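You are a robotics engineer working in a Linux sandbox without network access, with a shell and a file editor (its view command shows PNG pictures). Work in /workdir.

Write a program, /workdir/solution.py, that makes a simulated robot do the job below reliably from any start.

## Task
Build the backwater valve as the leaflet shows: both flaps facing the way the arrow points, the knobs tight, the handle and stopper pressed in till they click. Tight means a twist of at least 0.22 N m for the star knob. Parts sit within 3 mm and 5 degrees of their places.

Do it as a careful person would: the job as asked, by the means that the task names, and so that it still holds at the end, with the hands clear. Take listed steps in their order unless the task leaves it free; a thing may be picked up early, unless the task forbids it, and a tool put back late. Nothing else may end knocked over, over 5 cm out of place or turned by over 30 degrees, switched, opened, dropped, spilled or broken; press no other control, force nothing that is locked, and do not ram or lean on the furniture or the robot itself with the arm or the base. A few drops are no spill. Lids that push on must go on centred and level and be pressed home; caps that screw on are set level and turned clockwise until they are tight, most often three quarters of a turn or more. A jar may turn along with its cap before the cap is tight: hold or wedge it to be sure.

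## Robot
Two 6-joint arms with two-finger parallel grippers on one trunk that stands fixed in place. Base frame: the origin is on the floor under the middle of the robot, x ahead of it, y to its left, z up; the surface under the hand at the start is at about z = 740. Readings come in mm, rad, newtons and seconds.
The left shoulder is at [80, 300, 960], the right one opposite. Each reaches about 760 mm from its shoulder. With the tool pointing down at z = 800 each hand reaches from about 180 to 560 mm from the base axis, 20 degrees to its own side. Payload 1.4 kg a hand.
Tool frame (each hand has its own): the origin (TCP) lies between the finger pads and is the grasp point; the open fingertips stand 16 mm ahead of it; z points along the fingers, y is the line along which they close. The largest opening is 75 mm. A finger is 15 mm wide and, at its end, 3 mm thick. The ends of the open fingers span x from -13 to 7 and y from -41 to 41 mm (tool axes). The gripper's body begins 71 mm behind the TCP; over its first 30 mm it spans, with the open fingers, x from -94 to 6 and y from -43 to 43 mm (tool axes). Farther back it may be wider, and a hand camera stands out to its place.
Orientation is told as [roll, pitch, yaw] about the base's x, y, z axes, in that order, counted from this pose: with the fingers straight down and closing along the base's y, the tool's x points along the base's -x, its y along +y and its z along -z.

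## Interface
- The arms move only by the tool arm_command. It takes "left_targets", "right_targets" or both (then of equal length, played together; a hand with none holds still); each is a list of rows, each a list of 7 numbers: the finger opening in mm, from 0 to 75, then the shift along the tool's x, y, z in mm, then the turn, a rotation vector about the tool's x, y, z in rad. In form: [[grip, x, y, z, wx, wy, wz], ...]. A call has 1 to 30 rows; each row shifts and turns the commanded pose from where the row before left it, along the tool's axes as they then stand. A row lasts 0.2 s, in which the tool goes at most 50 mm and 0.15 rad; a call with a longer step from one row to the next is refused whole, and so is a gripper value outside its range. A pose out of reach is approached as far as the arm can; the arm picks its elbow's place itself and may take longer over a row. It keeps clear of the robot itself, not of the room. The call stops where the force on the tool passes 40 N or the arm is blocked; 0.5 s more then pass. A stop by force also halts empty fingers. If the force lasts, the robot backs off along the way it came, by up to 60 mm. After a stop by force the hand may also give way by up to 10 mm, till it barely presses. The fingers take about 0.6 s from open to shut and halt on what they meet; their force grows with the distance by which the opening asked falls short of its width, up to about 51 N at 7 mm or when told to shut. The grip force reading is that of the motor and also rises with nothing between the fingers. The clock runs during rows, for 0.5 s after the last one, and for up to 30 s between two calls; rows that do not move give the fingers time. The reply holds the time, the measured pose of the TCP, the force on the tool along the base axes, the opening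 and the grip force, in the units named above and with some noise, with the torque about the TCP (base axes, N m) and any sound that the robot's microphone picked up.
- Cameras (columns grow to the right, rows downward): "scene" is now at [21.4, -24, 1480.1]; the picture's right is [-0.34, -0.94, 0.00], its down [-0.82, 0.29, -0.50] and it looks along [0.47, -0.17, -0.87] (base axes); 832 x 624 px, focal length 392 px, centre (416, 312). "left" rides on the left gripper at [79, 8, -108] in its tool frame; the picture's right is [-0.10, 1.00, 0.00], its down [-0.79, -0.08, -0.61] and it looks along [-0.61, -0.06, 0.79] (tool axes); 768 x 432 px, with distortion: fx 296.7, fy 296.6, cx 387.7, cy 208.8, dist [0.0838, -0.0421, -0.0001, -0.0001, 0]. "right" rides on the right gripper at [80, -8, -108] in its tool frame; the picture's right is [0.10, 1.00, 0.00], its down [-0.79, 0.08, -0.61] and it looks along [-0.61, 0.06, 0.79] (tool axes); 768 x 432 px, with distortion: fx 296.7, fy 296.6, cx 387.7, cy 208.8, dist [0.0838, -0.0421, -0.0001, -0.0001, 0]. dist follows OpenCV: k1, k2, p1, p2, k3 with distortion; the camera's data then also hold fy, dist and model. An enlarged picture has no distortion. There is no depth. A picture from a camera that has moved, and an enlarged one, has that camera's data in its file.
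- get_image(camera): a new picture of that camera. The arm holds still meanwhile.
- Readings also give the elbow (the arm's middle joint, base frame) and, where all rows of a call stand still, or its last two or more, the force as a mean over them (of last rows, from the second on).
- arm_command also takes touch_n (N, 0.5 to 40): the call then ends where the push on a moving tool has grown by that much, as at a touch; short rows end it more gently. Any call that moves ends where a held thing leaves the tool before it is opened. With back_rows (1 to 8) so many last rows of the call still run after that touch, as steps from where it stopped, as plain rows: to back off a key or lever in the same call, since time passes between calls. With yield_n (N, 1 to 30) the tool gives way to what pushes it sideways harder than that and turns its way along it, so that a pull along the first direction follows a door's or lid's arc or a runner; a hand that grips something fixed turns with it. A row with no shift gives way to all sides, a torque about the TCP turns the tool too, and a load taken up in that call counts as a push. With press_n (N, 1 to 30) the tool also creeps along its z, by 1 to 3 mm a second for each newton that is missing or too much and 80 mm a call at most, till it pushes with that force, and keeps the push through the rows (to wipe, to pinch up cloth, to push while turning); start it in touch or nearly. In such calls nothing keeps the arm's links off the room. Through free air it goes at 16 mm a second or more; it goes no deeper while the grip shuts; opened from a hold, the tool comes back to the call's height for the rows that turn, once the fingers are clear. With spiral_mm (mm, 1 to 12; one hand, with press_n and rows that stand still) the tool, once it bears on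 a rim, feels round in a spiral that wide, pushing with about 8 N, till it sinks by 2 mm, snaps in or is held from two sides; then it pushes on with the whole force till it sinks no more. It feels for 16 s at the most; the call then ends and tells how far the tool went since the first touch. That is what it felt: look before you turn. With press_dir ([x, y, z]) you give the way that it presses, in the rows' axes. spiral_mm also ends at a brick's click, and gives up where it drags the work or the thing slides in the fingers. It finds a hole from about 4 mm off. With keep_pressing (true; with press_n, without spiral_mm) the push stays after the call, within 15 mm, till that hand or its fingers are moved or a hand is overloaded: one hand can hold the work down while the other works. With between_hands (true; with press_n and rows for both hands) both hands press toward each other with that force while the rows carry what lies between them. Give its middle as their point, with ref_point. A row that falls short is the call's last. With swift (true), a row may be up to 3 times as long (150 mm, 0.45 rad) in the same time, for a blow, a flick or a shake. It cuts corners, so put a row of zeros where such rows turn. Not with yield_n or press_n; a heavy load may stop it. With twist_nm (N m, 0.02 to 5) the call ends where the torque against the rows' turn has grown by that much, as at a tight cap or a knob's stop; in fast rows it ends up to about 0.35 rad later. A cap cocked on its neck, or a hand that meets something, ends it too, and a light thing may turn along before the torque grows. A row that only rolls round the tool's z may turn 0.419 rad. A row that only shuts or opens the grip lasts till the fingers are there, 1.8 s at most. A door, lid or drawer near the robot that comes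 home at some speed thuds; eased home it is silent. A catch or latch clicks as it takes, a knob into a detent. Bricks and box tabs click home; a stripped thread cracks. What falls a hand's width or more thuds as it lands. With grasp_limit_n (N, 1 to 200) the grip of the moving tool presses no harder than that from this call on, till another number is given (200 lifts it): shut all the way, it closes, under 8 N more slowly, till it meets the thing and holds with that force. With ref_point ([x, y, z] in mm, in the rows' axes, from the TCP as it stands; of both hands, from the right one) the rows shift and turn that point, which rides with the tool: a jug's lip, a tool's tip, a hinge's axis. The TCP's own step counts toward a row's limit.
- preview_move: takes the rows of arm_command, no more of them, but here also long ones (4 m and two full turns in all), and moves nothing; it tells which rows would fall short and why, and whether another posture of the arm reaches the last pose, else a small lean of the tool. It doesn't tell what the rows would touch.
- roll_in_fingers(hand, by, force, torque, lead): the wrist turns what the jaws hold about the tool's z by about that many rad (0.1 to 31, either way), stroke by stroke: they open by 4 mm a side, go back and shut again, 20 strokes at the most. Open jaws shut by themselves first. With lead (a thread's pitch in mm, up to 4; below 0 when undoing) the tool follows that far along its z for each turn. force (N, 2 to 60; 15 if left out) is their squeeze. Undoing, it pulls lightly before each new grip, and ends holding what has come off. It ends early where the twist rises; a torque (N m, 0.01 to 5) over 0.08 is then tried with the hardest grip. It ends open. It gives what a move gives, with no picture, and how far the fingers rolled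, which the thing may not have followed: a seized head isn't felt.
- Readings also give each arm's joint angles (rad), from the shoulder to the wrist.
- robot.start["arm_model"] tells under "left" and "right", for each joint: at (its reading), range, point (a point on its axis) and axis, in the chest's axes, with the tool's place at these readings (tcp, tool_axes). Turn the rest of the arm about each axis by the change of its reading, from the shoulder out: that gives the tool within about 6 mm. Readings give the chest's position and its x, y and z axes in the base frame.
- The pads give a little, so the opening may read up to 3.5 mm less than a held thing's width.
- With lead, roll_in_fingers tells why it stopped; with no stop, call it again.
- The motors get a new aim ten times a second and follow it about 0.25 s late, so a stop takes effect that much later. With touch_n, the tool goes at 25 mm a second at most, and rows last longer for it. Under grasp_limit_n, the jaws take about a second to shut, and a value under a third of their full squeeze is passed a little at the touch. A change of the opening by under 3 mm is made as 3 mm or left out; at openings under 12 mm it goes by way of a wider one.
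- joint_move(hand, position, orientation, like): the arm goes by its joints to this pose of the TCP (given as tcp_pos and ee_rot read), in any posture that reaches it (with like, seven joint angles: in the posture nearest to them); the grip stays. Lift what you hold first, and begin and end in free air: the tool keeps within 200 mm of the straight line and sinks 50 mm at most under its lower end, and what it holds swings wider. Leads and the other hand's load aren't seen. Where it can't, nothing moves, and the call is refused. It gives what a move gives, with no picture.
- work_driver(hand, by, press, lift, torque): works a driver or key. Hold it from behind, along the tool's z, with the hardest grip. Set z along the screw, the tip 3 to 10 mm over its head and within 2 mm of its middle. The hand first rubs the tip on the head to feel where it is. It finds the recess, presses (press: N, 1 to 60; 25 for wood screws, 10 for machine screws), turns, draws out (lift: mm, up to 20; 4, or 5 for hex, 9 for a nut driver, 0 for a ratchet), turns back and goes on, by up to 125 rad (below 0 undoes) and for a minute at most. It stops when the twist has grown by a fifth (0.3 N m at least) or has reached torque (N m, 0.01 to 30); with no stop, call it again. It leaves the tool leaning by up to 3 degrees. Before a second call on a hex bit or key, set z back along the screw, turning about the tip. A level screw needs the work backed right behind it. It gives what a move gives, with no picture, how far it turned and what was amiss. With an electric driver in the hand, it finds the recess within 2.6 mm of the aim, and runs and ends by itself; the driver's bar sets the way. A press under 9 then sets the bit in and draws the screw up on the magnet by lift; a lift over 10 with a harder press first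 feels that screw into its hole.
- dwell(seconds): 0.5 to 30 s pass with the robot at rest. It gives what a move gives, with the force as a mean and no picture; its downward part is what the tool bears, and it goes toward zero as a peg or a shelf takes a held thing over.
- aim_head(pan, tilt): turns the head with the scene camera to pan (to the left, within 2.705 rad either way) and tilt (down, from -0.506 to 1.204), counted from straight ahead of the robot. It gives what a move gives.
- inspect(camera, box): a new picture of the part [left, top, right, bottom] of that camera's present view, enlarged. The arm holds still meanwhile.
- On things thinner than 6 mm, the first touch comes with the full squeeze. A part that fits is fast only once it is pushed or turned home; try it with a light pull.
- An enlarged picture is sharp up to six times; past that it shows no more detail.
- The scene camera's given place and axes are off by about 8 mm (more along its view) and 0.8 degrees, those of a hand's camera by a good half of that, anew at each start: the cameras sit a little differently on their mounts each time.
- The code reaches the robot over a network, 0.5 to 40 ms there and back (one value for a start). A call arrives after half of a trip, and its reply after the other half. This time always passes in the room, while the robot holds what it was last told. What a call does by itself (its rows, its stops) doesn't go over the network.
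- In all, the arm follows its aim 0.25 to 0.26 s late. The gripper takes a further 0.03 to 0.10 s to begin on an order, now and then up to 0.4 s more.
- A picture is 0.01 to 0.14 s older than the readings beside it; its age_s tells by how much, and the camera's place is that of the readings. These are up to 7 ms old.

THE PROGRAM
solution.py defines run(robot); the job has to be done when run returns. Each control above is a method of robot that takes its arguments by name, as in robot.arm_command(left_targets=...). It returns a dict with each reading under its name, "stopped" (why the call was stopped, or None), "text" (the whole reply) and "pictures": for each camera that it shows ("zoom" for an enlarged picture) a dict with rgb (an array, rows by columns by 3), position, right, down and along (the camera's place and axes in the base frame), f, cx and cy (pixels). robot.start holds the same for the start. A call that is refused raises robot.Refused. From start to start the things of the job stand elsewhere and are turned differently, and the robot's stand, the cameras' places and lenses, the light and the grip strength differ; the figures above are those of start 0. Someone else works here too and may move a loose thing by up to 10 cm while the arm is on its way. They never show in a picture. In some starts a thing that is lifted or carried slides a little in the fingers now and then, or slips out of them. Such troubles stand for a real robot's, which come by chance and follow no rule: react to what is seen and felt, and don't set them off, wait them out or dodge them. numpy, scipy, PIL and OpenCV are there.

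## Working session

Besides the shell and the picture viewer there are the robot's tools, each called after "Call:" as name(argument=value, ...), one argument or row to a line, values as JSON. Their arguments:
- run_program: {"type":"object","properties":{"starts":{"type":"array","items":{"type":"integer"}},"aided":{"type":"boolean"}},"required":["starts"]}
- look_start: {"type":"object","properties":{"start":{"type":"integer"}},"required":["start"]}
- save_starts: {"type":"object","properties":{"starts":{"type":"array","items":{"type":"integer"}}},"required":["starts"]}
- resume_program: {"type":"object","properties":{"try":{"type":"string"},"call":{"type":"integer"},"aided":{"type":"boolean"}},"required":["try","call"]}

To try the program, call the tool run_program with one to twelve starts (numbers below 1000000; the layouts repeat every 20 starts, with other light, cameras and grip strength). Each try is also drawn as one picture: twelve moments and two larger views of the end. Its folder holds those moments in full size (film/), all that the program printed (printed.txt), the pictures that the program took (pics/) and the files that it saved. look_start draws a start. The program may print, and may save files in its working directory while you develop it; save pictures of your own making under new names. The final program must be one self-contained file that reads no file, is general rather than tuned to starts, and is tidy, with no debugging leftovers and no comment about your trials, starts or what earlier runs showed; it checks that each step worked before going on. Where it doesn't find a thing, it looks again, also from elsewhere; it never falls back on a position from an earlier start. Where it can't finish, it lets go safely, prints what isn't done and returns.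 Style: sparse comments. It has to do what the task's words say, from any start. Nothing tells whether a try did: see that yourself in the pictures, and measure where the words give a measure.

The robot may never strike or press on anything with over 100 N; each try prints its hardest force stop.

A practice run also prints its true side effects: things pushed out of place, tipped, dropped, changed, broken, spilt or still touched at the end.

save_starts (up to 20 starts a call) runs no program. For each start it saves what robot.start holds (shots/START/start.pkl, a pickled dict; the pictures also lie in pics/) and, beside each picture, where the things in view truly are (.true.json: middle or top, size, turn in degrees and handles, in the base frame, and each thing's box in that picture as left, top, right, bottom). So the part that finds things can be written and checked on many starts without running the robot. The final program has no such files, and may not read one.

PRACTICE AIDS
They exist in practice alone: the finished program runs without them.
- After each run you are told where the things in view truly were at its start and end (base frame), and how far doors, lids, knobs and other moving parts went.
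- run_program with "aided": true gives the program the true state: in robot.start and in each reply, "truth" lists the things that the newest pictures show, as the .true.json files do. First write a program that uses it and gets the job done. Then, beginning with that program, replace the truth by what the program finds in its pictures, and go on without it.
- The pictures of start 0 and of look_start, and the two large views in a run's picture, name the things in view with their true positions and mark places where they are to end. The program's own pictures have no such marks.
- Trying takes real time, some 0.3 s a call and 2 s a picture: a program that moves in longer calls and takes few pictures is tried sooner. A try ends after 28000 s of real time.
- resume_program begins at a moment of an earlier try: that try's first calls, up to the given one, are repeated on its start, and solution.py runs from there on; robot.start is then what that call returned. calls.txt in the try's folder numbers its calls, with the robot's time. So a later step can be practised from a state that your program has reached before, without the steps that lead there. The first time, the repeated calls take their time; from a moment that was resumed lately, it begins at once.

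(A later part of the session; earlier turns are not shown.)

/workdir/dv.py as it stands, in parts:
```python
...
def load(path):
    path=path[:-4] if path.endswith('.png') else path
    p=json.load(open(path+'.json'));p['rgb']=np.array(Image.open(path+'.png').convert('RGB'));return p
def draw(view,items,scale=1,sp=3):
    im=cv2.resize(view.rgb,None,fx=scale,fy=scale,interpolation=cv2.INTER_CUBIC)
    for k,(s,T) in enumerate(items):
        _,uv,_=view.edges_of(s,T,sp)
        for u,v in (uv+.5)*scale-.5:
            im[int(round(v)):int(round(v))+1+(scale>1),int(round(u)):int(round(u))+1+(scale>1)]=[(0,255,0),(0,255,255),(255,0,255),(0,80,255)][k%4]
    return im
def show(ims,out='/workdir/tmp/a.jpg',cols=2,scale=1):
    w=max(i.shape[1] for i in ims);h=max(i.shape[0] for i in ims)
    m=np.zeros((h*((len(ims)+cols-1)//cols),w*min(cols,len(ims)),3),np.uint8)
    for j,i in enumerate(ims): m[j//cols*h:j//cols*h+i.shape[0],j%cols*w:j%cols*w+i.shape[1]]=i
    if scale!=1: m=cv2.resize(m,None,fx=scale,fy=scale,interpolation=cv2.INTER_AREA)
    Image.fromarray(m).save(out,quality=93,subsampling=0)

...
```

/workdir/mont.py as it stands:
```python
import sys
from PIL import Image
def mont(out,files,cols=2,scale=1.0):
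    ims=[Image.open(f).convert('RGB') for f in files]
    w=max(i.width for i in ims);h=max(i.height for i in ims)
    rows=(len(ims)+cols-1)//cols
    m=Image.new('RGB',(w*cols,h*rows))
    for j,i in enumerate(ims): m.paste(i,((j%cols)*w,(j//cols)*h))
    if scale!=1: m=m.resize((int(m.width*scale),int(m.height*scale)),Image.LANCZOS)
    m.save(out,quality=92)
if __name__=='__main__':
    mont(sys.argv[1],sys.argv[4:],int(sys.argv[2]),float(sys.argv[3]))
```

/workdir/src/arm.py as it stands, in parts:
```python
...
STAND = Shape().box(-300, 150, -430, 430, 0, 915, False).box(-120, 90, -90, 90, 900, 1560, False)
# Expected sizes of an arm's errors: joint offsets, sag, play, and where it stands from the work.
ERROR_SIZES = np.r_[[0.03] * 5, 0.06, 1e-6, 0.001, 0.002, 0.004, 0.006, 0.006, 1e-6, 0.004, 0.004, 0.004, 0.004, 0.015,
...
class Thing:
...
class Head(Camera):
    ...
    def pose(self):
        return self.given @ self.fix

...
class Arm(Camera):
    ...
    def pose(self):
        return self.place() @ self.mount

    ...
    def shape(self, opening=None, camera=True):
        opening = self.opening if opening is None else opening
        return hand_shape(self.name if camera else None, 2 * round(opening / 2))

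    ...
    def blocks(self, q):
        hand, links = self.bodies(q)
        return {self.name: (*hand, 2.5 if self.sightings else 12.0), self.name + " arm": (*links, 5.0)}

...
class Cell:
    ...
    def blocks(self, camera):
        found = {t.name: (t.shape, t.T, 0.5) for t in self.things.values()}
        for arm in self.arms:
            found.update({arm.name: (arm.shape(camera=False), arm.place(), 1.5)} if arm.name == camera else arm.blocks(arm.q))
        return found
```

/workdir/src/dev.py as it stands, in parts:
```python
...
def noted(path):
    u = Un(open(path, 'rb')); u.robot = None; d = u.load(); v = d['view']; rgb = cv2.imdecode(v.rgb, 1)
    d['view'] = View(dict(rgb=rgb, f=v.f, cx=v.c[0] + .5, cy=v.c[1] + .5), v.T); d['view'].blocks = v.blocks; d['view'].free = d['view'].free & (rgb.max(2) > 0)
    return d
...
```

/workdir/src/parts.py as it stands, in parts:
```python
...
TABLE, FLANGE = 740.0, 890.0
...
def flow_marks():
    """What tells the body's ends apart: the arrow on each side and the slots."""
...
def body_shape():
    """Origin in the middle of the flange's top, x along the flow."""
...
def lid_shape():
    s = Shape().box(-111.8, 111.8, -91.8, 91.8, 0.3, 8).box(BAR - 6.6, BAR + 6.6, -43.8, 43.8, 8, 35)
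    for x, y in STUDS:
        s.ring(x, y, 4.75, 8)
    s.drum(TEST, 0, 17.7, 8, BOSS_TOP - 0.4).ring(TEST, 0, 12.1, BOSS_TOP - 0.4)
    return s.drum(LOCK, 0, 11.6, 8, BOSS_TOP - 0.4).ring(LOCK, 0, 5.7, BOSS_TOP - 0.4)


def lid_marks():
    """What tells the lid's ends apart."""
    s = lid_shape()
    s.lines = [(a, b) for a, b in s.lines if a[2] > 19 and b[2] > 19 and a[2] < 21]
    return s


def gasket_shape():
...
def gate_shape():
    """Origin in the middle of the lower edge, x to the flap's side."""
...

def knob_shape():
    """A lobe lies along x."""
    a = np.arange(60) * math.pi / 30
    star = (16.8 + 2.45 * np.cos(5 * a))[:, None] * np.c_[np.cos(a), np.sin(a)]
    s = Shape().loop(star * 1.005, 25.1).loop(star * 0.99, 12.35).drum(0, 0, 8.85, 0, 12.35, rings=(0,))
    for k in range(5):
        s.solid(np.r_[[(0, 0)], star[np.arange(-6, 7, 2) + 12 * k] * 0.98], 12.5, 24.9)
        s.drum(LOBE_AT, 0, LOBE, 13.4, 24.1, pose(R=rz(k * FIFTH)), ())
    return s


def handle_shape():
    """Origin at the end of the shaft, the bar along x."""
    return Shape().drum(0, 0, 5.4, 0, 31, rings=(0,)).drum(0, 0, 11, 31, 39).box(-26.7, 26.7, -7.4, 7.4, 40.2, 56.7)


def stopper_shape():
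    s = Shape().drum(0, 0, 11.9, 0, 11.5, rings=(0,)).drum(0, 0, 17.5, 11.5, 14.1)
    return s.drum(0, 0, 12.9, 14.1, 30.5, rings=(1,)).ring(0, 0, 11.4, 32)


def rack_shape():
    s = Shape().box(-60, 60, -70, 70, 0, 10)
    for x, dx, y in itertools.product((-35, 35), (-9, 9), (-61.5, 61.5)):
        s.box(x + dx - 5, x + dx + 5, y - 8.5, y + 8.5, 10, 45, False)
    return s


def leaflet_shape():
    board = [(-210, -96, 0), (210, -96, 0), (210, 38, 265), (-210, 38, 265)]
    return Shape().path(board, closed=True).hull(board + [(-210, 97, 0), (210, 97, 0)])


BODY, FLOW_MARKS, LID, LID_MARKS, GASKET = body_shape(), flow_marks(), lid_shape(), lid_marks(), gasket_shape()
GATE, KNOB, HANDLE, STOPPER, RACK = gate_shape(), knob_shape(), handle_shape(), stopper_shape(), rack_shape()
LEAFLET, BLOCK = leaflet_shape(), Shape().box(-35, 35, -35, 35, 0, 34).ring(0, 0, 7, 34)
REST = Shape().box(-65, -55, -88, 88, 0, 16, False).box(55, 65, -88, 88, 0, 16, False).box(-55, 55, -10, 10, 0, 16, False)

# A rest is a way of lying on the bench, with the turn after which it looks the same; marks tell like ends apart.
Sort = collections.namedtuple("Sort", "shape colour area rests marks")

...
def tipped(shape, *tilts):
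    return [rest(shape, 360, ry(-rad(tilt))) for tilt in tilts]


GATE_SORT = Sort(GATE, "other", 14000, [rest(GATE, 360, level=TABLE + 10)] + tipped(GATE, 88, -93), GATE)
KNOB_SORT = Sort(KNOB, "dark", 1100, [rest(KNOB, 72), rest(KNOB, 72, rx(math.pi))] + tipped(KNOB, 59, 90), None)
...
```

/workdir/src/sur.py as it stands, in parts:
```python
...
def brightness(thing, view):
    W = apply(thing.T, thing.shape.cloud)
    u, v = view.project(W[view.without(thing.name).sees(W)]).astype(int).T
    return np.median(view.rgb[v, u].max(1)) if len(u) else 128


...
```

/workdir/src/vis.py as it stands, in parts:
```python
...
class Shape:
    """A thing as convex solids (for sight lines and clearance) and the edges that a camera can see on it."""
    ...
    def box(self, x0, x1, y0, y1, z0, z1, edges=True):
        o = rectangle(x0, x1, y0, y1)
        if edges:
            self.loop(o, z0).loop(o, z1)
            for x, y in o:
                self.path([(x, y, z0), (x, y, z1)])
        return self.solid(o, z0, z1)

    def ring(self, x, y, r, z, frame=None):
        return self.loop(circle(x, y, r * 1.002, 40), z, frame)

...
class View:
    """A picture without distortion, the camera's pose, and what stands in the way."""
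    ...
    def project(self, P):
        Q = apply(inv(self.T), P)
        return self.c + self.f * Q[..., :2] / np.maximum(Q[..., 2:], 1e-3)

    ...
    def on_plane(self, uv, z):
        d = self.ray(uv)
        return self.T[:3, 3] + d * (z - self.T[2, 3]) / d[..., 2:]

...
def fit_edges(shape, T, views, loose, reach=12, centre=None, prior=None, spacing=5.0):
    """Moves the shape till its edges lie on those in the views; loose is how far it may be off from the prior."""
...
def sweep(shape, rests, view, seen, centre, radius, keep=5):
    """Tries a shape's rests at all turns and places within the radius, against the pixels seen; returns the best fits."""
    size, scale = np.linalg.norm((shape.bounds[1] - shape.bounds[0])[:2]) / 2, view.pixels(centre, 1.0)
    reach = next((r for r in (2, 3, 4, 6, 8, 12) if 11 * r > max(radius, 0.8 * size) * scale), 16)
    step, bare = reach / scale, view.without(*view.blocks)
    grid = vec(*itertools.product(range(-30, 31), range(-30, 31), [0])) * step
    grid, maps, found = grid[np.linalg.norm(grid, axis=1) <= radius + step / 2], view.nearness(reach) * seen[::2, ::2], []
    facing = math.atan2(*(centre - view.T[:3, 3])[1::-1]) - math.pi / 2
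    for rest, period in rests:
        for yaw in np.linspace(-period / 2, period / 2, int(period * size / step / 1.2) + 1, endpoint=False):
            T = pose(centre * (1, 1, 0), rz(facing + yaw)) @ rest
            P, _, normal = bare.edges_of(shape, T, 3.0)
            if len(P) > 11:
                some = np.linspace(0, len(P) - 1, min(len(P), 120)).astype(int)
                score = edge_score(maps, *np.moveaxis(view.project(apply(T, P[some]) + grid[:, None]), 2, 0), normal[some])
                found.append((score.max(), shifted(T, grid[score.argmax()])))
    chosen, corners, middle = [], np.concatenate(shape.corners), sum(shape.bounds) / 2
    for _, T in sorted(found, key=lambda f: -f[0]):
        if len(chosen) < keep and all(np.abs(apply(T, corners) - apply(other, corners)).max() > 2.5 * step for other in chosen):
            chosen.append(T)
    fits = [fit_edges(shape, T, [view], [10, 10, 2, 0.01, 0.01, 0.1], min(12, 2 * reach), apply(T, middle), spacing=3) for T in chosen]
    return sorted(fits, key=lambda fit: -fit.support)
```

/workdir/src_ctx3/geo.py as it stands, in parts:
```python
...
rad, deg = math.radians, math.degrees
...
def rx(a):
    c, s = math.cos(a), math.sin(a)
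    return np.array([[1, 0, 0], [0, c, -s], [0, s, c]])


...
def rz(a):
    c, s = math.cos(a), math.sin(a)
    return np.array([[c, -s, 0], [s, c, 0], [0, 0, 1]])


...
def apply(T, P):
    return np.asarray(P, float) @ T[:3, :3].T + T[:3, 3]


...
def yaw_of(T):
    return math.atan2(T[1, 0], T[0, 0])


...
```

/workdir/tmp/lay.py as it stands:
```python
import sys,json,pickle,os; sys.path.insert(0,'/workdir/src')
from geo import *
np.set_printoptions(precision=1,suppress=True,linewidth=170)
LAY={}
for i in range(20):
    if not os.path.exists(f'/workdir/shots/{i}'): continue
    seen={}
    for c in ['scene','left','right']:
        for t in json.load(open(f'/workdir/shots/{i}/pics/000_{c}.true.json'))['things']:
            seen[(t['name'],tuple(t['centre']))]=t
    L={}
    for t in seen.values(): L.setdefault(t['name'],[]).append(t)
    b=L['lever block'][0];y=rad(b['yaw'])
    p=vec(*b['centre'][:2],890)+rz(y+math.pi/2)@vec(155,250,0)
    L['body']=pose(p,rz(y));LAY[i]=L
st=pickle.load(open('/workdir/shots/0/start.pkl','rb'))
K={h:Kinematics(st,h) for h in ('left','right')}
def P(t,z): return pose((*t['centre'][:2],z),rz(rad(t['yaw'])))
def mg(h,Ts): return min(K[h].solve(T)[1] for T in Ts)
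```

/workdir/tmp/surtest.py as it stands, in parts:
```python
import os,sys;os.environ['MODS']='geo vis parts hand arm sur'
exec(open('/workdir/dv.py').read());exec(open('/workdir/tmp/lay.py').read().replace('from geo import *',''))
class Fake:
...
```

```bash
cd /workdir && for s in 0 15 4; do echo == $s; grep -E "~ way|thing|calibrate ->|TROUBLE|peer|uncover ->" runs/016_start$s/log.txt | cut -c1-130; done; python3 mont.py tmp/a.jpg 2 0.8 runs/016_start13/o0020_way_HANDLE.jpg runs/016_start13/o0026_way_GATE.jpg runs/016_start13/o0027_way_GATE.jpg runs/016_start13/o0025_way_GASKET.jpg
```

```text
== 0
   8    14s     ~ way BODY sup 0.90 n 875 share [1.  0.9] <469.5,-341.7,906.2 y-90 t1>
  10    14s       ~ way LEAFLET sup 0.64 n 539 share [1.   0.75] <383.6,289.0,-153.1 y-13 t2>
  11    14s       ~ way LID sup 0.81 n 1124 share [0.92 1.  ] <341.0,21.2,-150.1 y1 t0>
  12    14s       ~ way GASKET sup 0.88 n 1588 share [1. 1.] <-314.1,-153.7,-134.5 y1 t0>
  13    14s       ~ way GATE sup 0.64 n 809 share [1. 1.] <-327.7,101.6,-141.5 y59 t2>
  14    14s       ~ way GATE sup 0.59 n 969 share [1.   0.81] <-363.3,41.6,-141.1 y-121 t2>
  15    14s       ~ way KNOB sup 0.79 n 189 share [1.   0.99] <-113.1,-144.1,-149.7 y-28 t1>
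  16    14s       ~ way KNOB sup 0.84 n 177 share [1. 1.] <155.1,-123.7,-149.6 y-81 t1>
  17    14s       ~ way KNOB sup 0.84 n 178 share [1. 1.] <60.4,-129.6,-149.7 y-32 t1>
  18    14s       ~ way HANDLE sup 0.62 n 334 share [1.   0.74] <130.5,-173.2,-132.5 y10 t99>
  19    14s       ~ way STOPPER sup 0.80 n 235 share [1.   0.93] <383.1,-123.7,-152.1 y-63 t1>
  20    14s       ~ way BLOCK sup 0.79 n 391 share [1.   0.53] <252.7,-154.0,-152.6 y-90 t0>
  22    31s     `uncover -> True  
  22    31s     `uncover -> False  
  42    64s   `calibrate -> None errors [ 1.   0.   0.6  0.5 -0.1  1.6] [-14.2  -3.2  -0.3] n 8 cpu 3.3
  62   105s   `calibrate -> None errors [-0.2  0.1  0.9  2.7 -2.   0.8] [ 3.8 -1.1 -0.3] n 8 cpu 4.6
  63   112s     `uncover -> False  
  63   112s     peer
  66   118s           ~ way KNOB sup 0.65 n 85 share [0.46 0.5 ] <-66.8,167.8,-148.9 y24 t0>
  66   118s     `peer -> True  cpu 1.9
  66   118s     peer
  69   123s           ~ way KNOB sup 0.82 n 206 share [1.   0.98] <-63.6,164.7,-147.6 y96 t0>
  69   123s     `peer -> True  cpu 2.5
  70   129s   thing leaflet <383.6,289.0,-153.1 y-13 t2> [ 757.5 -720.1  869.2] yaw -103.0 216.0
  70   129s   thing lid <341.0,21.2,-150.1 y1 t0> [ 483.5 -679.1  757.6] yaw -88.3 244.0
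  70   129s   thing gasket <-314.1,-153.7,-134.5 y1 t0> [305.6 -24.9 757. ] yaw -88.3 38.0
  70   129s   thing steel gate <-363.3,41.6,-141.1 y-121 t2> [496.6  27.7 813.9] yaw 149.8 24.0
  70   129s   thing black gate <-327.7,101.6,-141.5 y59 t2> [561.5 -10.2 813.7] yaw -30.4 121.0
  70   129s   thing knob 1 <-113.1,-144.1,-149.7 y-28 t1> [ 315.6 -227.1  752.7] yaw -117.6 73.0
  70   129s   thing knob 2 <155.1,-123.7,-149.6 y-81 t1> [ 336.4 -494.3  752.9] yaw -171.0 58.0
  70   129s   thing knob 3 <60.4,-129.6,-149.7 y-32 t1> [ 330.7 -400.5  752.7] yaw -121.9 48.5
  70   129s   thing handle <130.5,-173.2,-132.5 y10 t99> [ 260.5 -474.7  753.3] yaw -79.5 188.5
  70   129s   thing stopper <383.1,-123.7,-152.1 y-63 t1> [ 338.8 -721.7  753.1] yaw -152.6 183.5
  70   129s   thing block <252.7,-154.0,-152.6 y-90 t0> [ 307.8 -591.6  754.4] yaw -179.7 202.0
  70   129s   thing knob 4 <-63.6,164.7,-147.6 y96 t0> [ 626.5 -273.7  754.9] yaw 5.9 52.0
== 15
   8    13s     ~ way BODY sup 0.92 n 936 share [0.99 0.89] <381.0,-438.4,883.7 y-136 t1>
  10    13s       ~ way LEAFLET sup 0.62 n 247 share [0.42 0.73] <292.7,255.1,-151.4 y-8 t0>
  11    13s       ~ way GASKET sup 0.83 n 1354 share [1. 1.] <-279.7,-94.2,-133.3 y-32 t0>
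  12    13s       ~ way GATE sup 0.68 n 857 share [1.   0.99] <-293.1,106.0,-140.3 y-81 t2>
  13    13s       ~ way GATE sup 0.75 n 565 share [0.56 1.  ] <-305.6,177.3,-142.7 y-81 t2>
  14    13s       ~ way KNOB sup 0.74 n 172 share [1. 1.] <-16.7,-218.7,-149.1 y-23 t1>
  15    13s       ~ way KNOB sup 0.83 n 171 share [1. 1.] <-24.4,-144.7,-149.3 y-9 t1>
  16    13s       ~ way KNOB sup 0.72 n 172 share [1. 1.] <53.8,-188.7,-150.6 y-5 t1>
  17    13s       ~ way KNOB sup 0.18 n 159 share [0.96 0.13] <16.6,-225.5,-150.1 y3 t0>
  18    13s       ~ way HANDLE sup 0.41 n 124 share [0.49 0.66] <128.9,180.7,-133.7 y23 t98>
  19    13s       ~ way BLOCK sup 0.49 n 184 share [0.29 0.89] <-262.9,145.2,-150.1 y3 t1>
  20    13s       ~ way BLOCK sup 0.43 n 97 share [0.29 0.56] <127.3,147.9,-150.0 y17 t0>
  21    13s       ~ way BLOCK sup 0.33 n 257 share [0.51 0.68] <-109.1,-63.5,-149.8 y0 t0>
  24    31s           ~ way LID sup 0.81 n 1419 share [0.99 1.  ] <364.3,22.6,-150.3 y-5 t0>
  25    31s           ~ way KNOB sup 0.35 n 209 share [1.   0.43] <260.4,-187.8,-142.3 y-134 t60>
  26    31s           ~ way KNOB sup 0.18 n 158 share [0.96 0.15] <16.3,-225.5,-150.0 y0 t0>
  27    31s           ~ way STOPPER sup 0.81 n 265 share [1.   0.99] <411.5,-158.2,-150.9 y-48 t1>
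  28    31s           ~ way BLOCK sup 0.42 n 307 share [0.65 0.78] <-309.1,-17.9,-151.8 y58 t1>
  29    31s           ~ way BLOCK sup 0.40 n 205 share [0.42 0.69] <-17.0,-63.1,-150.4 y-0 t0>
  30    31s           ~ way BLOCK sup 0.34 n 256 share [0.5  0.67] <-110.3,-63.2,-150.2 y-0 t0>
  30    31s     `uncover -> True  cpu 5.8
  34    44s           ~ way HANDLE sup 0.41 n 121 share [0.47 0.65] <128.7,180.4,-133.7 y24 t98>
  35    44s           ~ way BLOCK sup 0.43 n 97 share [0.29 0.56] <126.9,147.5,-149.9 y17 t0>
  36    44s           ~ way BLOCK sup 0.35 n 256 share [0.5  0.67] <-110.1,-63.6,-149.7 y-0 t0>
  37    44s           ~ way BLOCK sup 0.41 n 304 share [0.65 0.78] <-309.1,-18.0,-151.8 y58 t2>
  37    44s     `uncover -> True  cpu 3.1
  37    44s     `uncover -> False  
  44    63s     TROUBLE in calibrate : the left hand's camera does not make out the body
  44    63s   TROUBLE in survey : the left hand's camera does not make out the body
  44    63s   thing leaflet <292.7,255.1,-151.4 y-8 t0> [ 344.8 -822.9  871.1] yaw -143.7 140.0
  44    63s   thing gasket <-279.7,-94.2,-133.3 y-32 t0> [ 508.7 -173.3  758.2] yaw -167.1 42.0
  44    63s   thing steel gate <-293.1,106.0,-140.3 y-81 t2> [ 654.6 -304.   814.8] yaw 143.5 107.5
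  44    63s   thing black gate <-305.6,177.3,-142.7 y-81 t2> [ 713.3 -346.6  812.3] yaw 143.6 17.0
  44    63s   thing knob 1 <-16.7,-218.7,-149.1 y-23 t1> [ 232.7 -269.   753.3] yaw -158.5 79.0
  44    63s   thing knob 2 <-24.4,-144.7,-149.3 y-9 t1> [ 290.1 -316.8  753.2] yaw -144.1 61.0
  44    63s   thing knob 3 <53.8,-188.7,-150.6 y-5 t1> [ 203.5 -340.3  751.8] yaw -140.8 75.0
  44    63s   thing lid <364.3,22.6,-150.3 y-5 t0> [ 130.6 -707.5  757.4] yaw -140.2 245.0
  44    63s   thing stopper <411.5,-158.2,-150.9 y-48 t1> [ -29.7 -611.2  754.4] yaw 176.6 188.5
== 4
   8    15s     ~ way BODY sup 0.93 n 848 share [1.   0.89] <424.6,378.7,892.7 y-44 t1>
  10    15s       ~ way LEAFLET sup 0.90 n 400 share [0.96 0.76] <288.8,298.1,-149.9 y-11 t3>
  11    15s       ~ way LID sup 0.83 n 1546 share [1. 1.] <339.3,1.2,-149.7 y174 t0>
  12    15s       ~ way GASKET sup 0.79 n 581 share [0.41 1.  ] <-260.5,-129.6,-134.1 y18 t0>
  13    15s       ~ way GATE sup 0.58 n 872 share [1. 1.] <-272.0,147.9,-142.4 y-112 t2>
  14    15s       ~ way GATE sup 0.24 n 513 share [0.79 0.5 ] <-187.8,56.9,-140.5 y-162 t1>
  15    15s       ~ way GATE sup 0.41 n 531 share [1. 1.] <-97.8,450.9,-131.2 y-89 t95>
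  16    15s       ~ way GATE sup 0.15 n 93 share [0.18 0.75] <544.5,324.1,-140.1 y150 t0>
  17    15s       ~ way KNOB sup 0.82 n 183 share [1. 1.] <147.2,-135.5,-149.0 y-43 t1>
  18    15s       ~ way KNOB sup 0.79 n 188 share [1. 1.] <106.3,-230.9,-148.8 y-48 t1>
  19    15s       ~ way KNOB sup 0.80 n 187 share [1. 1.] <-70.0,-168.0,-149.0 y-13 t1>
  20    15s       ~ way KNOB sup 0.49 n 161 share [0.55 0.27] <-191.8,-122.9,-133.3 y15 t89>
  21    15s       ~ way KNOB sup 0.32 n 168 share [0.77 0.97] <-159.0,-70.6,-133.1 y-129 t90>
  22    15s       ~ way KNOB sup 0.17 n 164 share [1.   0.09] <-625.5,-134.7,-142.3 y-131 t59>
  23    15s       ~ way HANDLE sup 0.69 n 337 share [1.   0.78] <295.4,-233.1,-132.9 y-101 t98>
  24    15s       ~ way STOPPER sup 0.81 n 277 share [1.   0.96] <423.3,-150.4,-152.2 y-51 t1>
  25    15s       ~ way BLOCK sup 0.87 n 437 share [0.98 0.43] <251.3,-153.6,-152.5 y-0 t0>
  28    39s           ~ way GATE sup 0.34 n 549 share [1.   0.89] <-664.1,288.2,-133.1 y23 t93>
  29    39s           ~ way GATE sup 0.15 n 86 share [0.07 0.9 ] <535.4,320.4,-140.0 y-32 t0>
  30    39s           ~ way KNOB sup 0.12 n 202 share [1.   0.06] <-116.1,-200.0,-142.4 y125 t59>
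  30    39s     `uncover -> True  cpu 2.9
  34    49s           ~ way GATE sup 0.57 n 893 share [1.   0.86] <-298.1,80.8,-140.9 y-112 t2>
  35    49s           ~ way KNOB sup 0.28 n 191 share [0.91 0.05] <-200.8,-142.2,-132.5 y-156 t90>
  36    49s           ~ way KNOB sup 0.31 n 157 share [0.71 0.96] <-138.3,-69.9,-133.1 y-162 t90>
  37    49s           ~ way KNOB sup 0.31 n 114 share [0.62 0.73] <-248.4,-104.9,-142.5 y-30 t59>
  37    49s     `uncover -> True  cpu 4.8
  37    49s     `uncover -> False  
  55    89s   `calibrate -> None errors [ 0.6 -0.6  1.   5.1 -0.3 -0.6] [16.9  3.6 -0.9] n 8 cpu 3.4
  75   122s   `calibrate -> None errors [ 1.4  0.7  0.2  1.5 -0.7 -3.1] [9.  1.5 0.2] n 8 cpu 2.6
  77   131s     `uncover -> False  
  77   131s     peer
  80   136s           ~ way KNOB sup 0.75 n 252 share [1. 1.] <-53.8,194.5,-149.3 y-87 t0>
  80   136s     `peer -> True  cpu 1.7
  81   141s   thing leaflet <288.8,298.1,-149.9 y-11 t3> [843.7 401.7 872.5] yaw -55.0 193.0
  81   141s   thing lid <339.3,1.2,-149.7 y174 t0> [668.8 149.2 758. ] yaw 129.6 216.0
  81   141s   thing gasket <-260.5,-129.6,-134.1 y18 t0> [146.7 472.2 757.4] yaw -26.1 24.0
  81   141s   thing steel gate <-298.1,80.8,-140.9 y-112 t2> [261.8 647.7 814.1] yaw -156.1 18.0
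  81   141s   thing knob 1 <147.2,-135.5,-149.0 y-43 t1> [435.8 183.3 753.5] yaw -87.5 52.5
  81   141s   thing knob 2 <106.3,-230.9,-148.8 y-48 t1> [340.1 143.  753.7] yaw -92.5 65.0
  81   141s   thing knob 3 <-70.0,-168.0,-149.0 y-13 t1> [257.8 311.1 753.4] yaw -57.4 50.0
  81   141s   thing handle <295.4,-233.1,-132.9 y-101 t98> [458.4  34.4 753. ] yaw -145.4 169.5
  81   141s   thing stopper <423.3,-150.4,-152.2 y-51 t1> [623.6 -18.2 753.1] yaw -95.5 156.5
  81   141s   thing block <251.3,-153.6,-152.5 y-0 t0> [497.9  99.1 754.5] yaw -44.1 181.5
  81   141s   thing black gate <-272.0,147.9,-142.4 y-112 t2> [326.8 677.7 812.6] yaw -156.2 96.5
  81   141s   thing knob 4 <-53.8,194.5,-149.3 y-87 t0> [519.8 560.4 753.2] yaw -130.8 42.0
```

View /workdir/tmp/a.jpg

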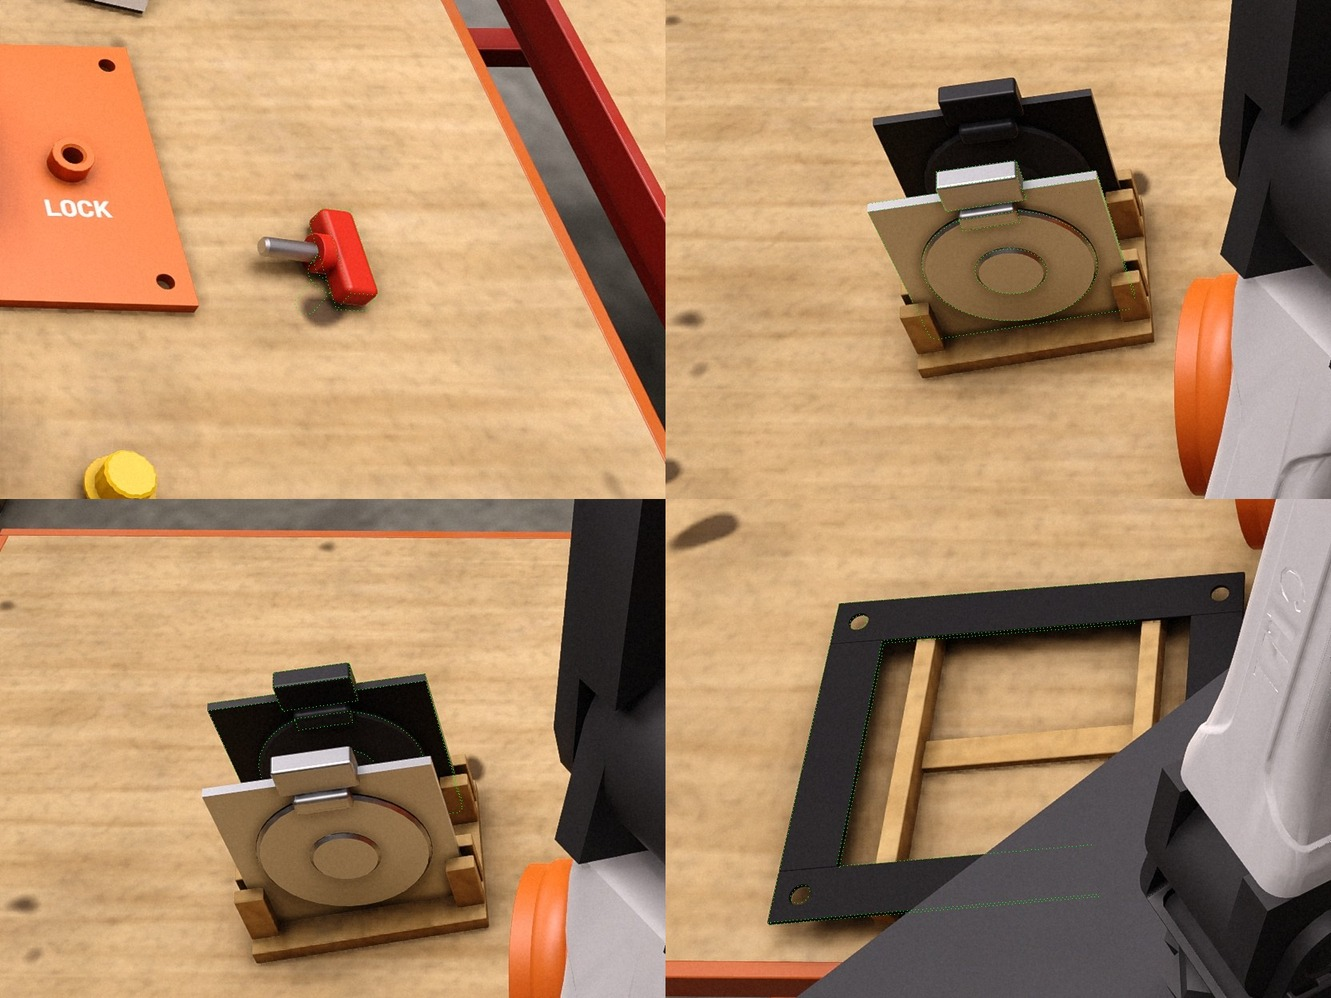

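```bash
cd /workdir && ls runs/016_start13/pics | head -20 && cat > tmp/st.py <<'E'
exec(open('/workdir/dv.py').read())
ims=[]
for f in ('runs/016_start13/pics/','runs/016_start15/pics/'):
    fs=sorted(glob.glob(f+'*scene.png'));v=View(load(fs[2]))
    S=Shape().box(-300,150,-430,430,0,915)
    ims.append(draw(v,[(S,np.eye(4))],1,2))
show(ims)
E
python3 tmp/st.py
```

```text
000_left.json
000_left.png
000_right.json
000_right.png
000_scene.json
000_scene.png
009_scene.json
009_scene.png
010_zoom.json
010_zoom.png
011_scene.json
011_scene.png
012_zoom.json
012_zoom.png
013_zoom.json
013_zoom.png
014_zoom.json
014_zoom.png
015_zoom.json
015_zoom.png
```

View /workdir/tmp/a.jpg

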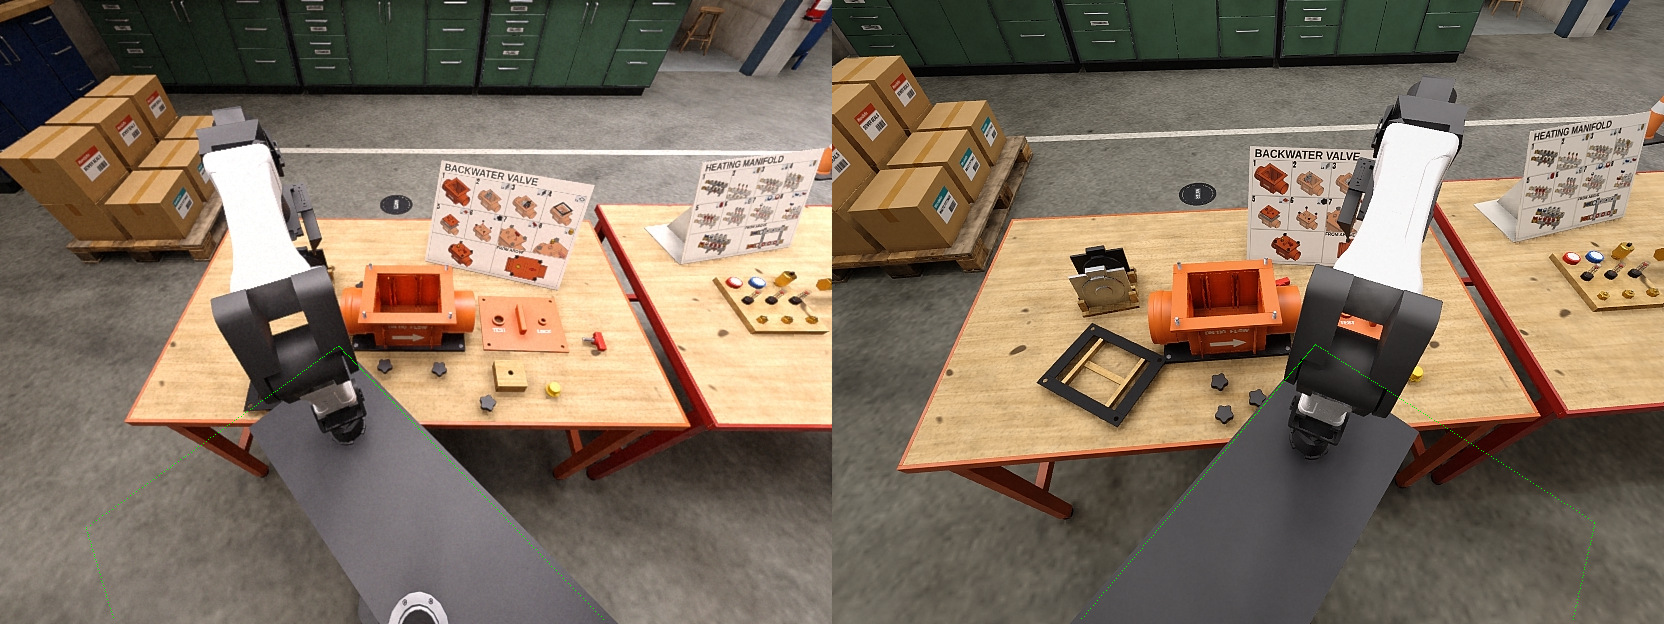

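```bash
cd /workdir && cat >> tmp/st.py <<'E'
fs=sorted(glob.glob('runs/016_start13/pics/*scene.png'));v=View(load(fs[2]));print(v.on_plane([(253,423),(365,620),(615,620),(365,372)],915))
fs=sorted(glob.glob('runs/016_start15/pics/*scene.png'));v=View(load(fs[2]));print(v.on_plane([(1417-832,428),(1295-832,620),(1075-832,620),(1290-832,378)],915))
exec(open('/workdir/tmp/lay.py').read().replace('from geo import *',''))
for i,L in LAY.items(): print(i,[(n[:5],t['yaw']) for n in L if 'flap' in n for t in L[n]],end=';')
E
python3 tmp/st.py
```

```text
[[ -51.15  402.67  915.  ]
 [ -69.23   68.68  915.  ]
 [ 160.07 -152.89  915.  ]
 [ 151.43  344.47  915.  ]]
[[ -59.63 -400.25  915.  ]
 [ -46.49  -87.8   915.  ]
 [ 154.55   78.32  915.  ]
 [ 144.62 -344.71  915.  ]]
0 [('steel', 149.0), ('black', 149.0)];1 [('steel', 166.0), ('black', 166.0)];2 [('steel', -178.0), ('black', -178.0)];3 [('steel', 150.0), ('black', 150.0)];4 [('steel', -157.0), ('black', -157.0)];5 [('steel', 176.0), ('black', 176.0)];6 [('steel', 165.0), ('black', 165.0)];8 [('steel', -176.0), ('black', -176.0)];9 [('steel', 149.0), ('black', 149.0)];10 [('steel', 144.0), ('black', 144.0)];11 [('steel', -160.0), ('black', -160.0)];12 [('steel', -147.0), ('black', -147.0)];13 [('steel', -123.0), ('black', -123.0)];14 [('steel', -167.0), ('black', -167.0)];15 [('steel', 144.0), ('black', 144.0)];16 [('steel', 160.0), ('black', 160.0)];17 [('steel', 177.0), ('black', 177.0)];18 [('steel', 167.0), ('black', 167.0)];19 [('steel', 155.0), ('black', 155.0)];
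```

```bash
cd /workdir && python3 - <<'E'
import re
p='/workdir/src/vis.py';s=open(p).read()
s=s.replace("""    for rest, period in rests:
        for yaw in np.linspace(-period / 2, period / 2, int(period * size / step / 1.2) + 1, endpoint=False):
            T = pose(centre * (1, 1, 0), rz(facing + yaw)) @ rest
""","""    middle = sum(shape.bounds) / 2
    for rest, period in rests:
        under = view.on_plane(view.project(centre), apply(rest, middle)[2]) * (1, 1, 0)
        for yaw in np.linspace(-period / 2, period / 2, int(period * size / step / 1.2) + 1, endpoint=False):
            T = pose(under, rz(facing + yaw)) @ rest
""").replace("chosen, corners, middle = [], np.concatenate(shape.corners), sum(shape.bounds) / 2","chosen, corners = [], np.concatenate(shape.corners)")
open(p,'w').write(s)
p='/workdir/src/parts.py';s=open(p).read()
s=s.replace('''def knob_shape():''','''def gate_marks():
    """What tells a gate's faces apart."""
    s = gate_shape()
    s.lines = [(a, b) for a, b in s.lines if max(abs(a[1]), abs(b[1])) < 55 and max(a[2], b[2]) < 110]
    return s


def knob_shape():''')
s=s.replace('''Sort = collections.namedtuple("Sort", "shape colour area rests marks")''','''Sort = collections.namedtuple("Sort", "shape colour area support rests marks", defaults=[None])''')
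s=s[:s.index('GATE_SORT =')]+'''GATE_SORT = Sort(GATE, "other", 14000, 0.5, [rest(GATE, 360, level=TABLE + 10)] + tipped(GATE, 88, -93), gate_marks())
KNOB_SORT = Sort(KNOB, "dark", 1100, 0.58, [rest(KNOB, 72), rest(KNOB, 72, rx(math.pi))] + tipped(KNOB, 59, 90))
BODY_SORT = Sort(BODY, "orange", 60000, 0.55, [(pose((0, 0, FLANGE)), 2 * math.pi)], flow_marks())
GATES, KNOBS = ["steel gate", "black gate"], [f"knob {k + 1}" for k in range(4)]
SORTS = {
    "leaflet": Sort(LEAFLET, "white", 90000, 0.45, [rest(LEAFLET, 140)]),
    "lid": Sort(LID, "orange", 36000, 0.55, [rest(LID, 360)], lid_marks()),
    "gasket": Sort(GASKET, "dark", 17000, 0.55, [rest(GASKET, 180, level=TABLE + 16), rest(GASKET, 180)]),
    **dict.fromkeys(GATES, GATE_SORT),
    **dict.fromkeys(KNOBS, KNOB_SORT),
    "handle": Sort(HANDLE, "red", 1200, 0.52, [rest(HANDLE, 360, rx(rad(98))), rest(HANDLE, 180), rest(HANDLE, 180, rx(math.pi))]),
    "stopper": Sort(STOPPER, "yellow", 1000, 0.55, [rest(STOPPER, 0), rest(STOPPER, 0, rx(math.pi))] + tipped(STOPPER, 64, 106)),
    "block": Sort(BLOCK, "other", 500, 0.62, [rest(BLOCK, 90)]),
}
'''
s=s.replace('''BODY, FLOW_MARKS, LID, LID_MARKS, GASKET = body_shape(), flow_marks(), lid_shape(), lid_marks(), gasket_shape()
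GATE, KNOB, HANDLE, STOPPER, RACK = gate_shape(), knob_shape(), handle_shape(), stopper_shape(), rack_shape()
LEAFLET, BLOCK = leaflet_shape(), Shape().box(-35, 35, -35, 35, 0, 34).ring(0, 0, 7, 34)
''','''BODY, LID, GASKET, GATE, KNOB = body_shape(), lid_shape(), gasket_shape(), gate_shape(), knob_shape()
HANDLE, STOPPER, RACK, LEAFLET = handle_shape(), stopper_shape(), rack_shape(), leaflet_shape()
BLOCK = Shape().box(-35, 35, -35, 35, 0, 34).ring(0, 0, 7, 34)
''')
open(p,'w').write(s)
p='/workdir/src/arm.py';s=open(p).read()
s=s.replace('''# Expected sizes''','''SHELF = Shape().box(-60, 153, -403, 403, 890, 915, False)
# Expected sizes''')
s=s.replace('''        found = {t.name: (t.shape, t.T, 0.5) for t in self.things.values()}
''','''        found = {"shelf": (SHELF, np.eye(4), 5.0), **{t.name: (t.shape, t.T, 0.5) for t in self.things.values()}}
''')
open(p,'w').write(s)
E
cat > tmp/wr.py <<'E'
import os;os.environ['MODS']='geo vis parts hand arm sur'
exec(open('/workdir/dv.py').read());exec(open('/workdir/src/dev.py').read())
FLOW_MARKS=LID_MARKS=None
for r,(a,b) in {'016_start0':(13,14),'016_start13':(26,27),'016_start15':(12,13),'016_start4':(13,34)}.items():
    ds=[noted(f'runs/{r}/n{k:04d}_way_GATE.pkl') for k in (a,b)]
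    for d,o in (ds,ds[::-1]):
        v=d['view'];v.blocks={k:x for k,x in v.blocks.items() if 'gate' not in k};v.blocks['o']=(GATE,o['fit'].T,.5);out=''
        for T in (d['fit'].T,d['fit'].T@pose(R=rz(math.pi))):
            f=fit_edges(GATE,T,[v],[4,4,2,.01,.01,.03],5,spacing=3);m=fit_edges(GATE_SORT.marks,f.T,[v],[.3,.3,.3,.002,.002,.003],3,spacing=3)
            out+=f' | yaw {deg(yaw_of(T)):.0f} {f.support:.2f}/{f.count} marks {m.support:.2f}/{m.count}'
        print(r,brightness(Thing('x',GATE,d['fit'].T),v),out)
E
python3 tmp/wr.py
```

```text
016_start0 24.0  | yaw -30 0.67/683 marks 0.29/155 | yaw 150 0.69/795 marks 0.61/274
016_start0 119.0  | yaw 150 0.59/966 marks 0.48/346 | yaw -30 0.58/817 marks 0.27/197
016_start13 125.0  | yaw -122 0.71/751 marks 0.73/275 | yaw 58 0.61/634 marks 0.26/156
016_start13 20.0  | yaw -122 0.78/490 marks 0.72/122 | yaw 58 0.76/444 marks 0.37/74
016_start15 108.0  | yaw 143 0.68/848 marks 0.76/310 | yaw -37 0.57/713 marks 0.18/176
016_start15 19.0  | yaw 144 0.77/560 marks 0.79/140 | yaw -36 0.75/498 marks 0.46/78
016_start4 16.0  | yaw -156 0.68/708 marks 0.60/229 | yaw 24 0.68/601 marks 0.13/124
016_start4 100.0  | yaw -156 0.57/893 marks 0.63/319 | yaw 24 0.53/756 marks 0.13/182
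```

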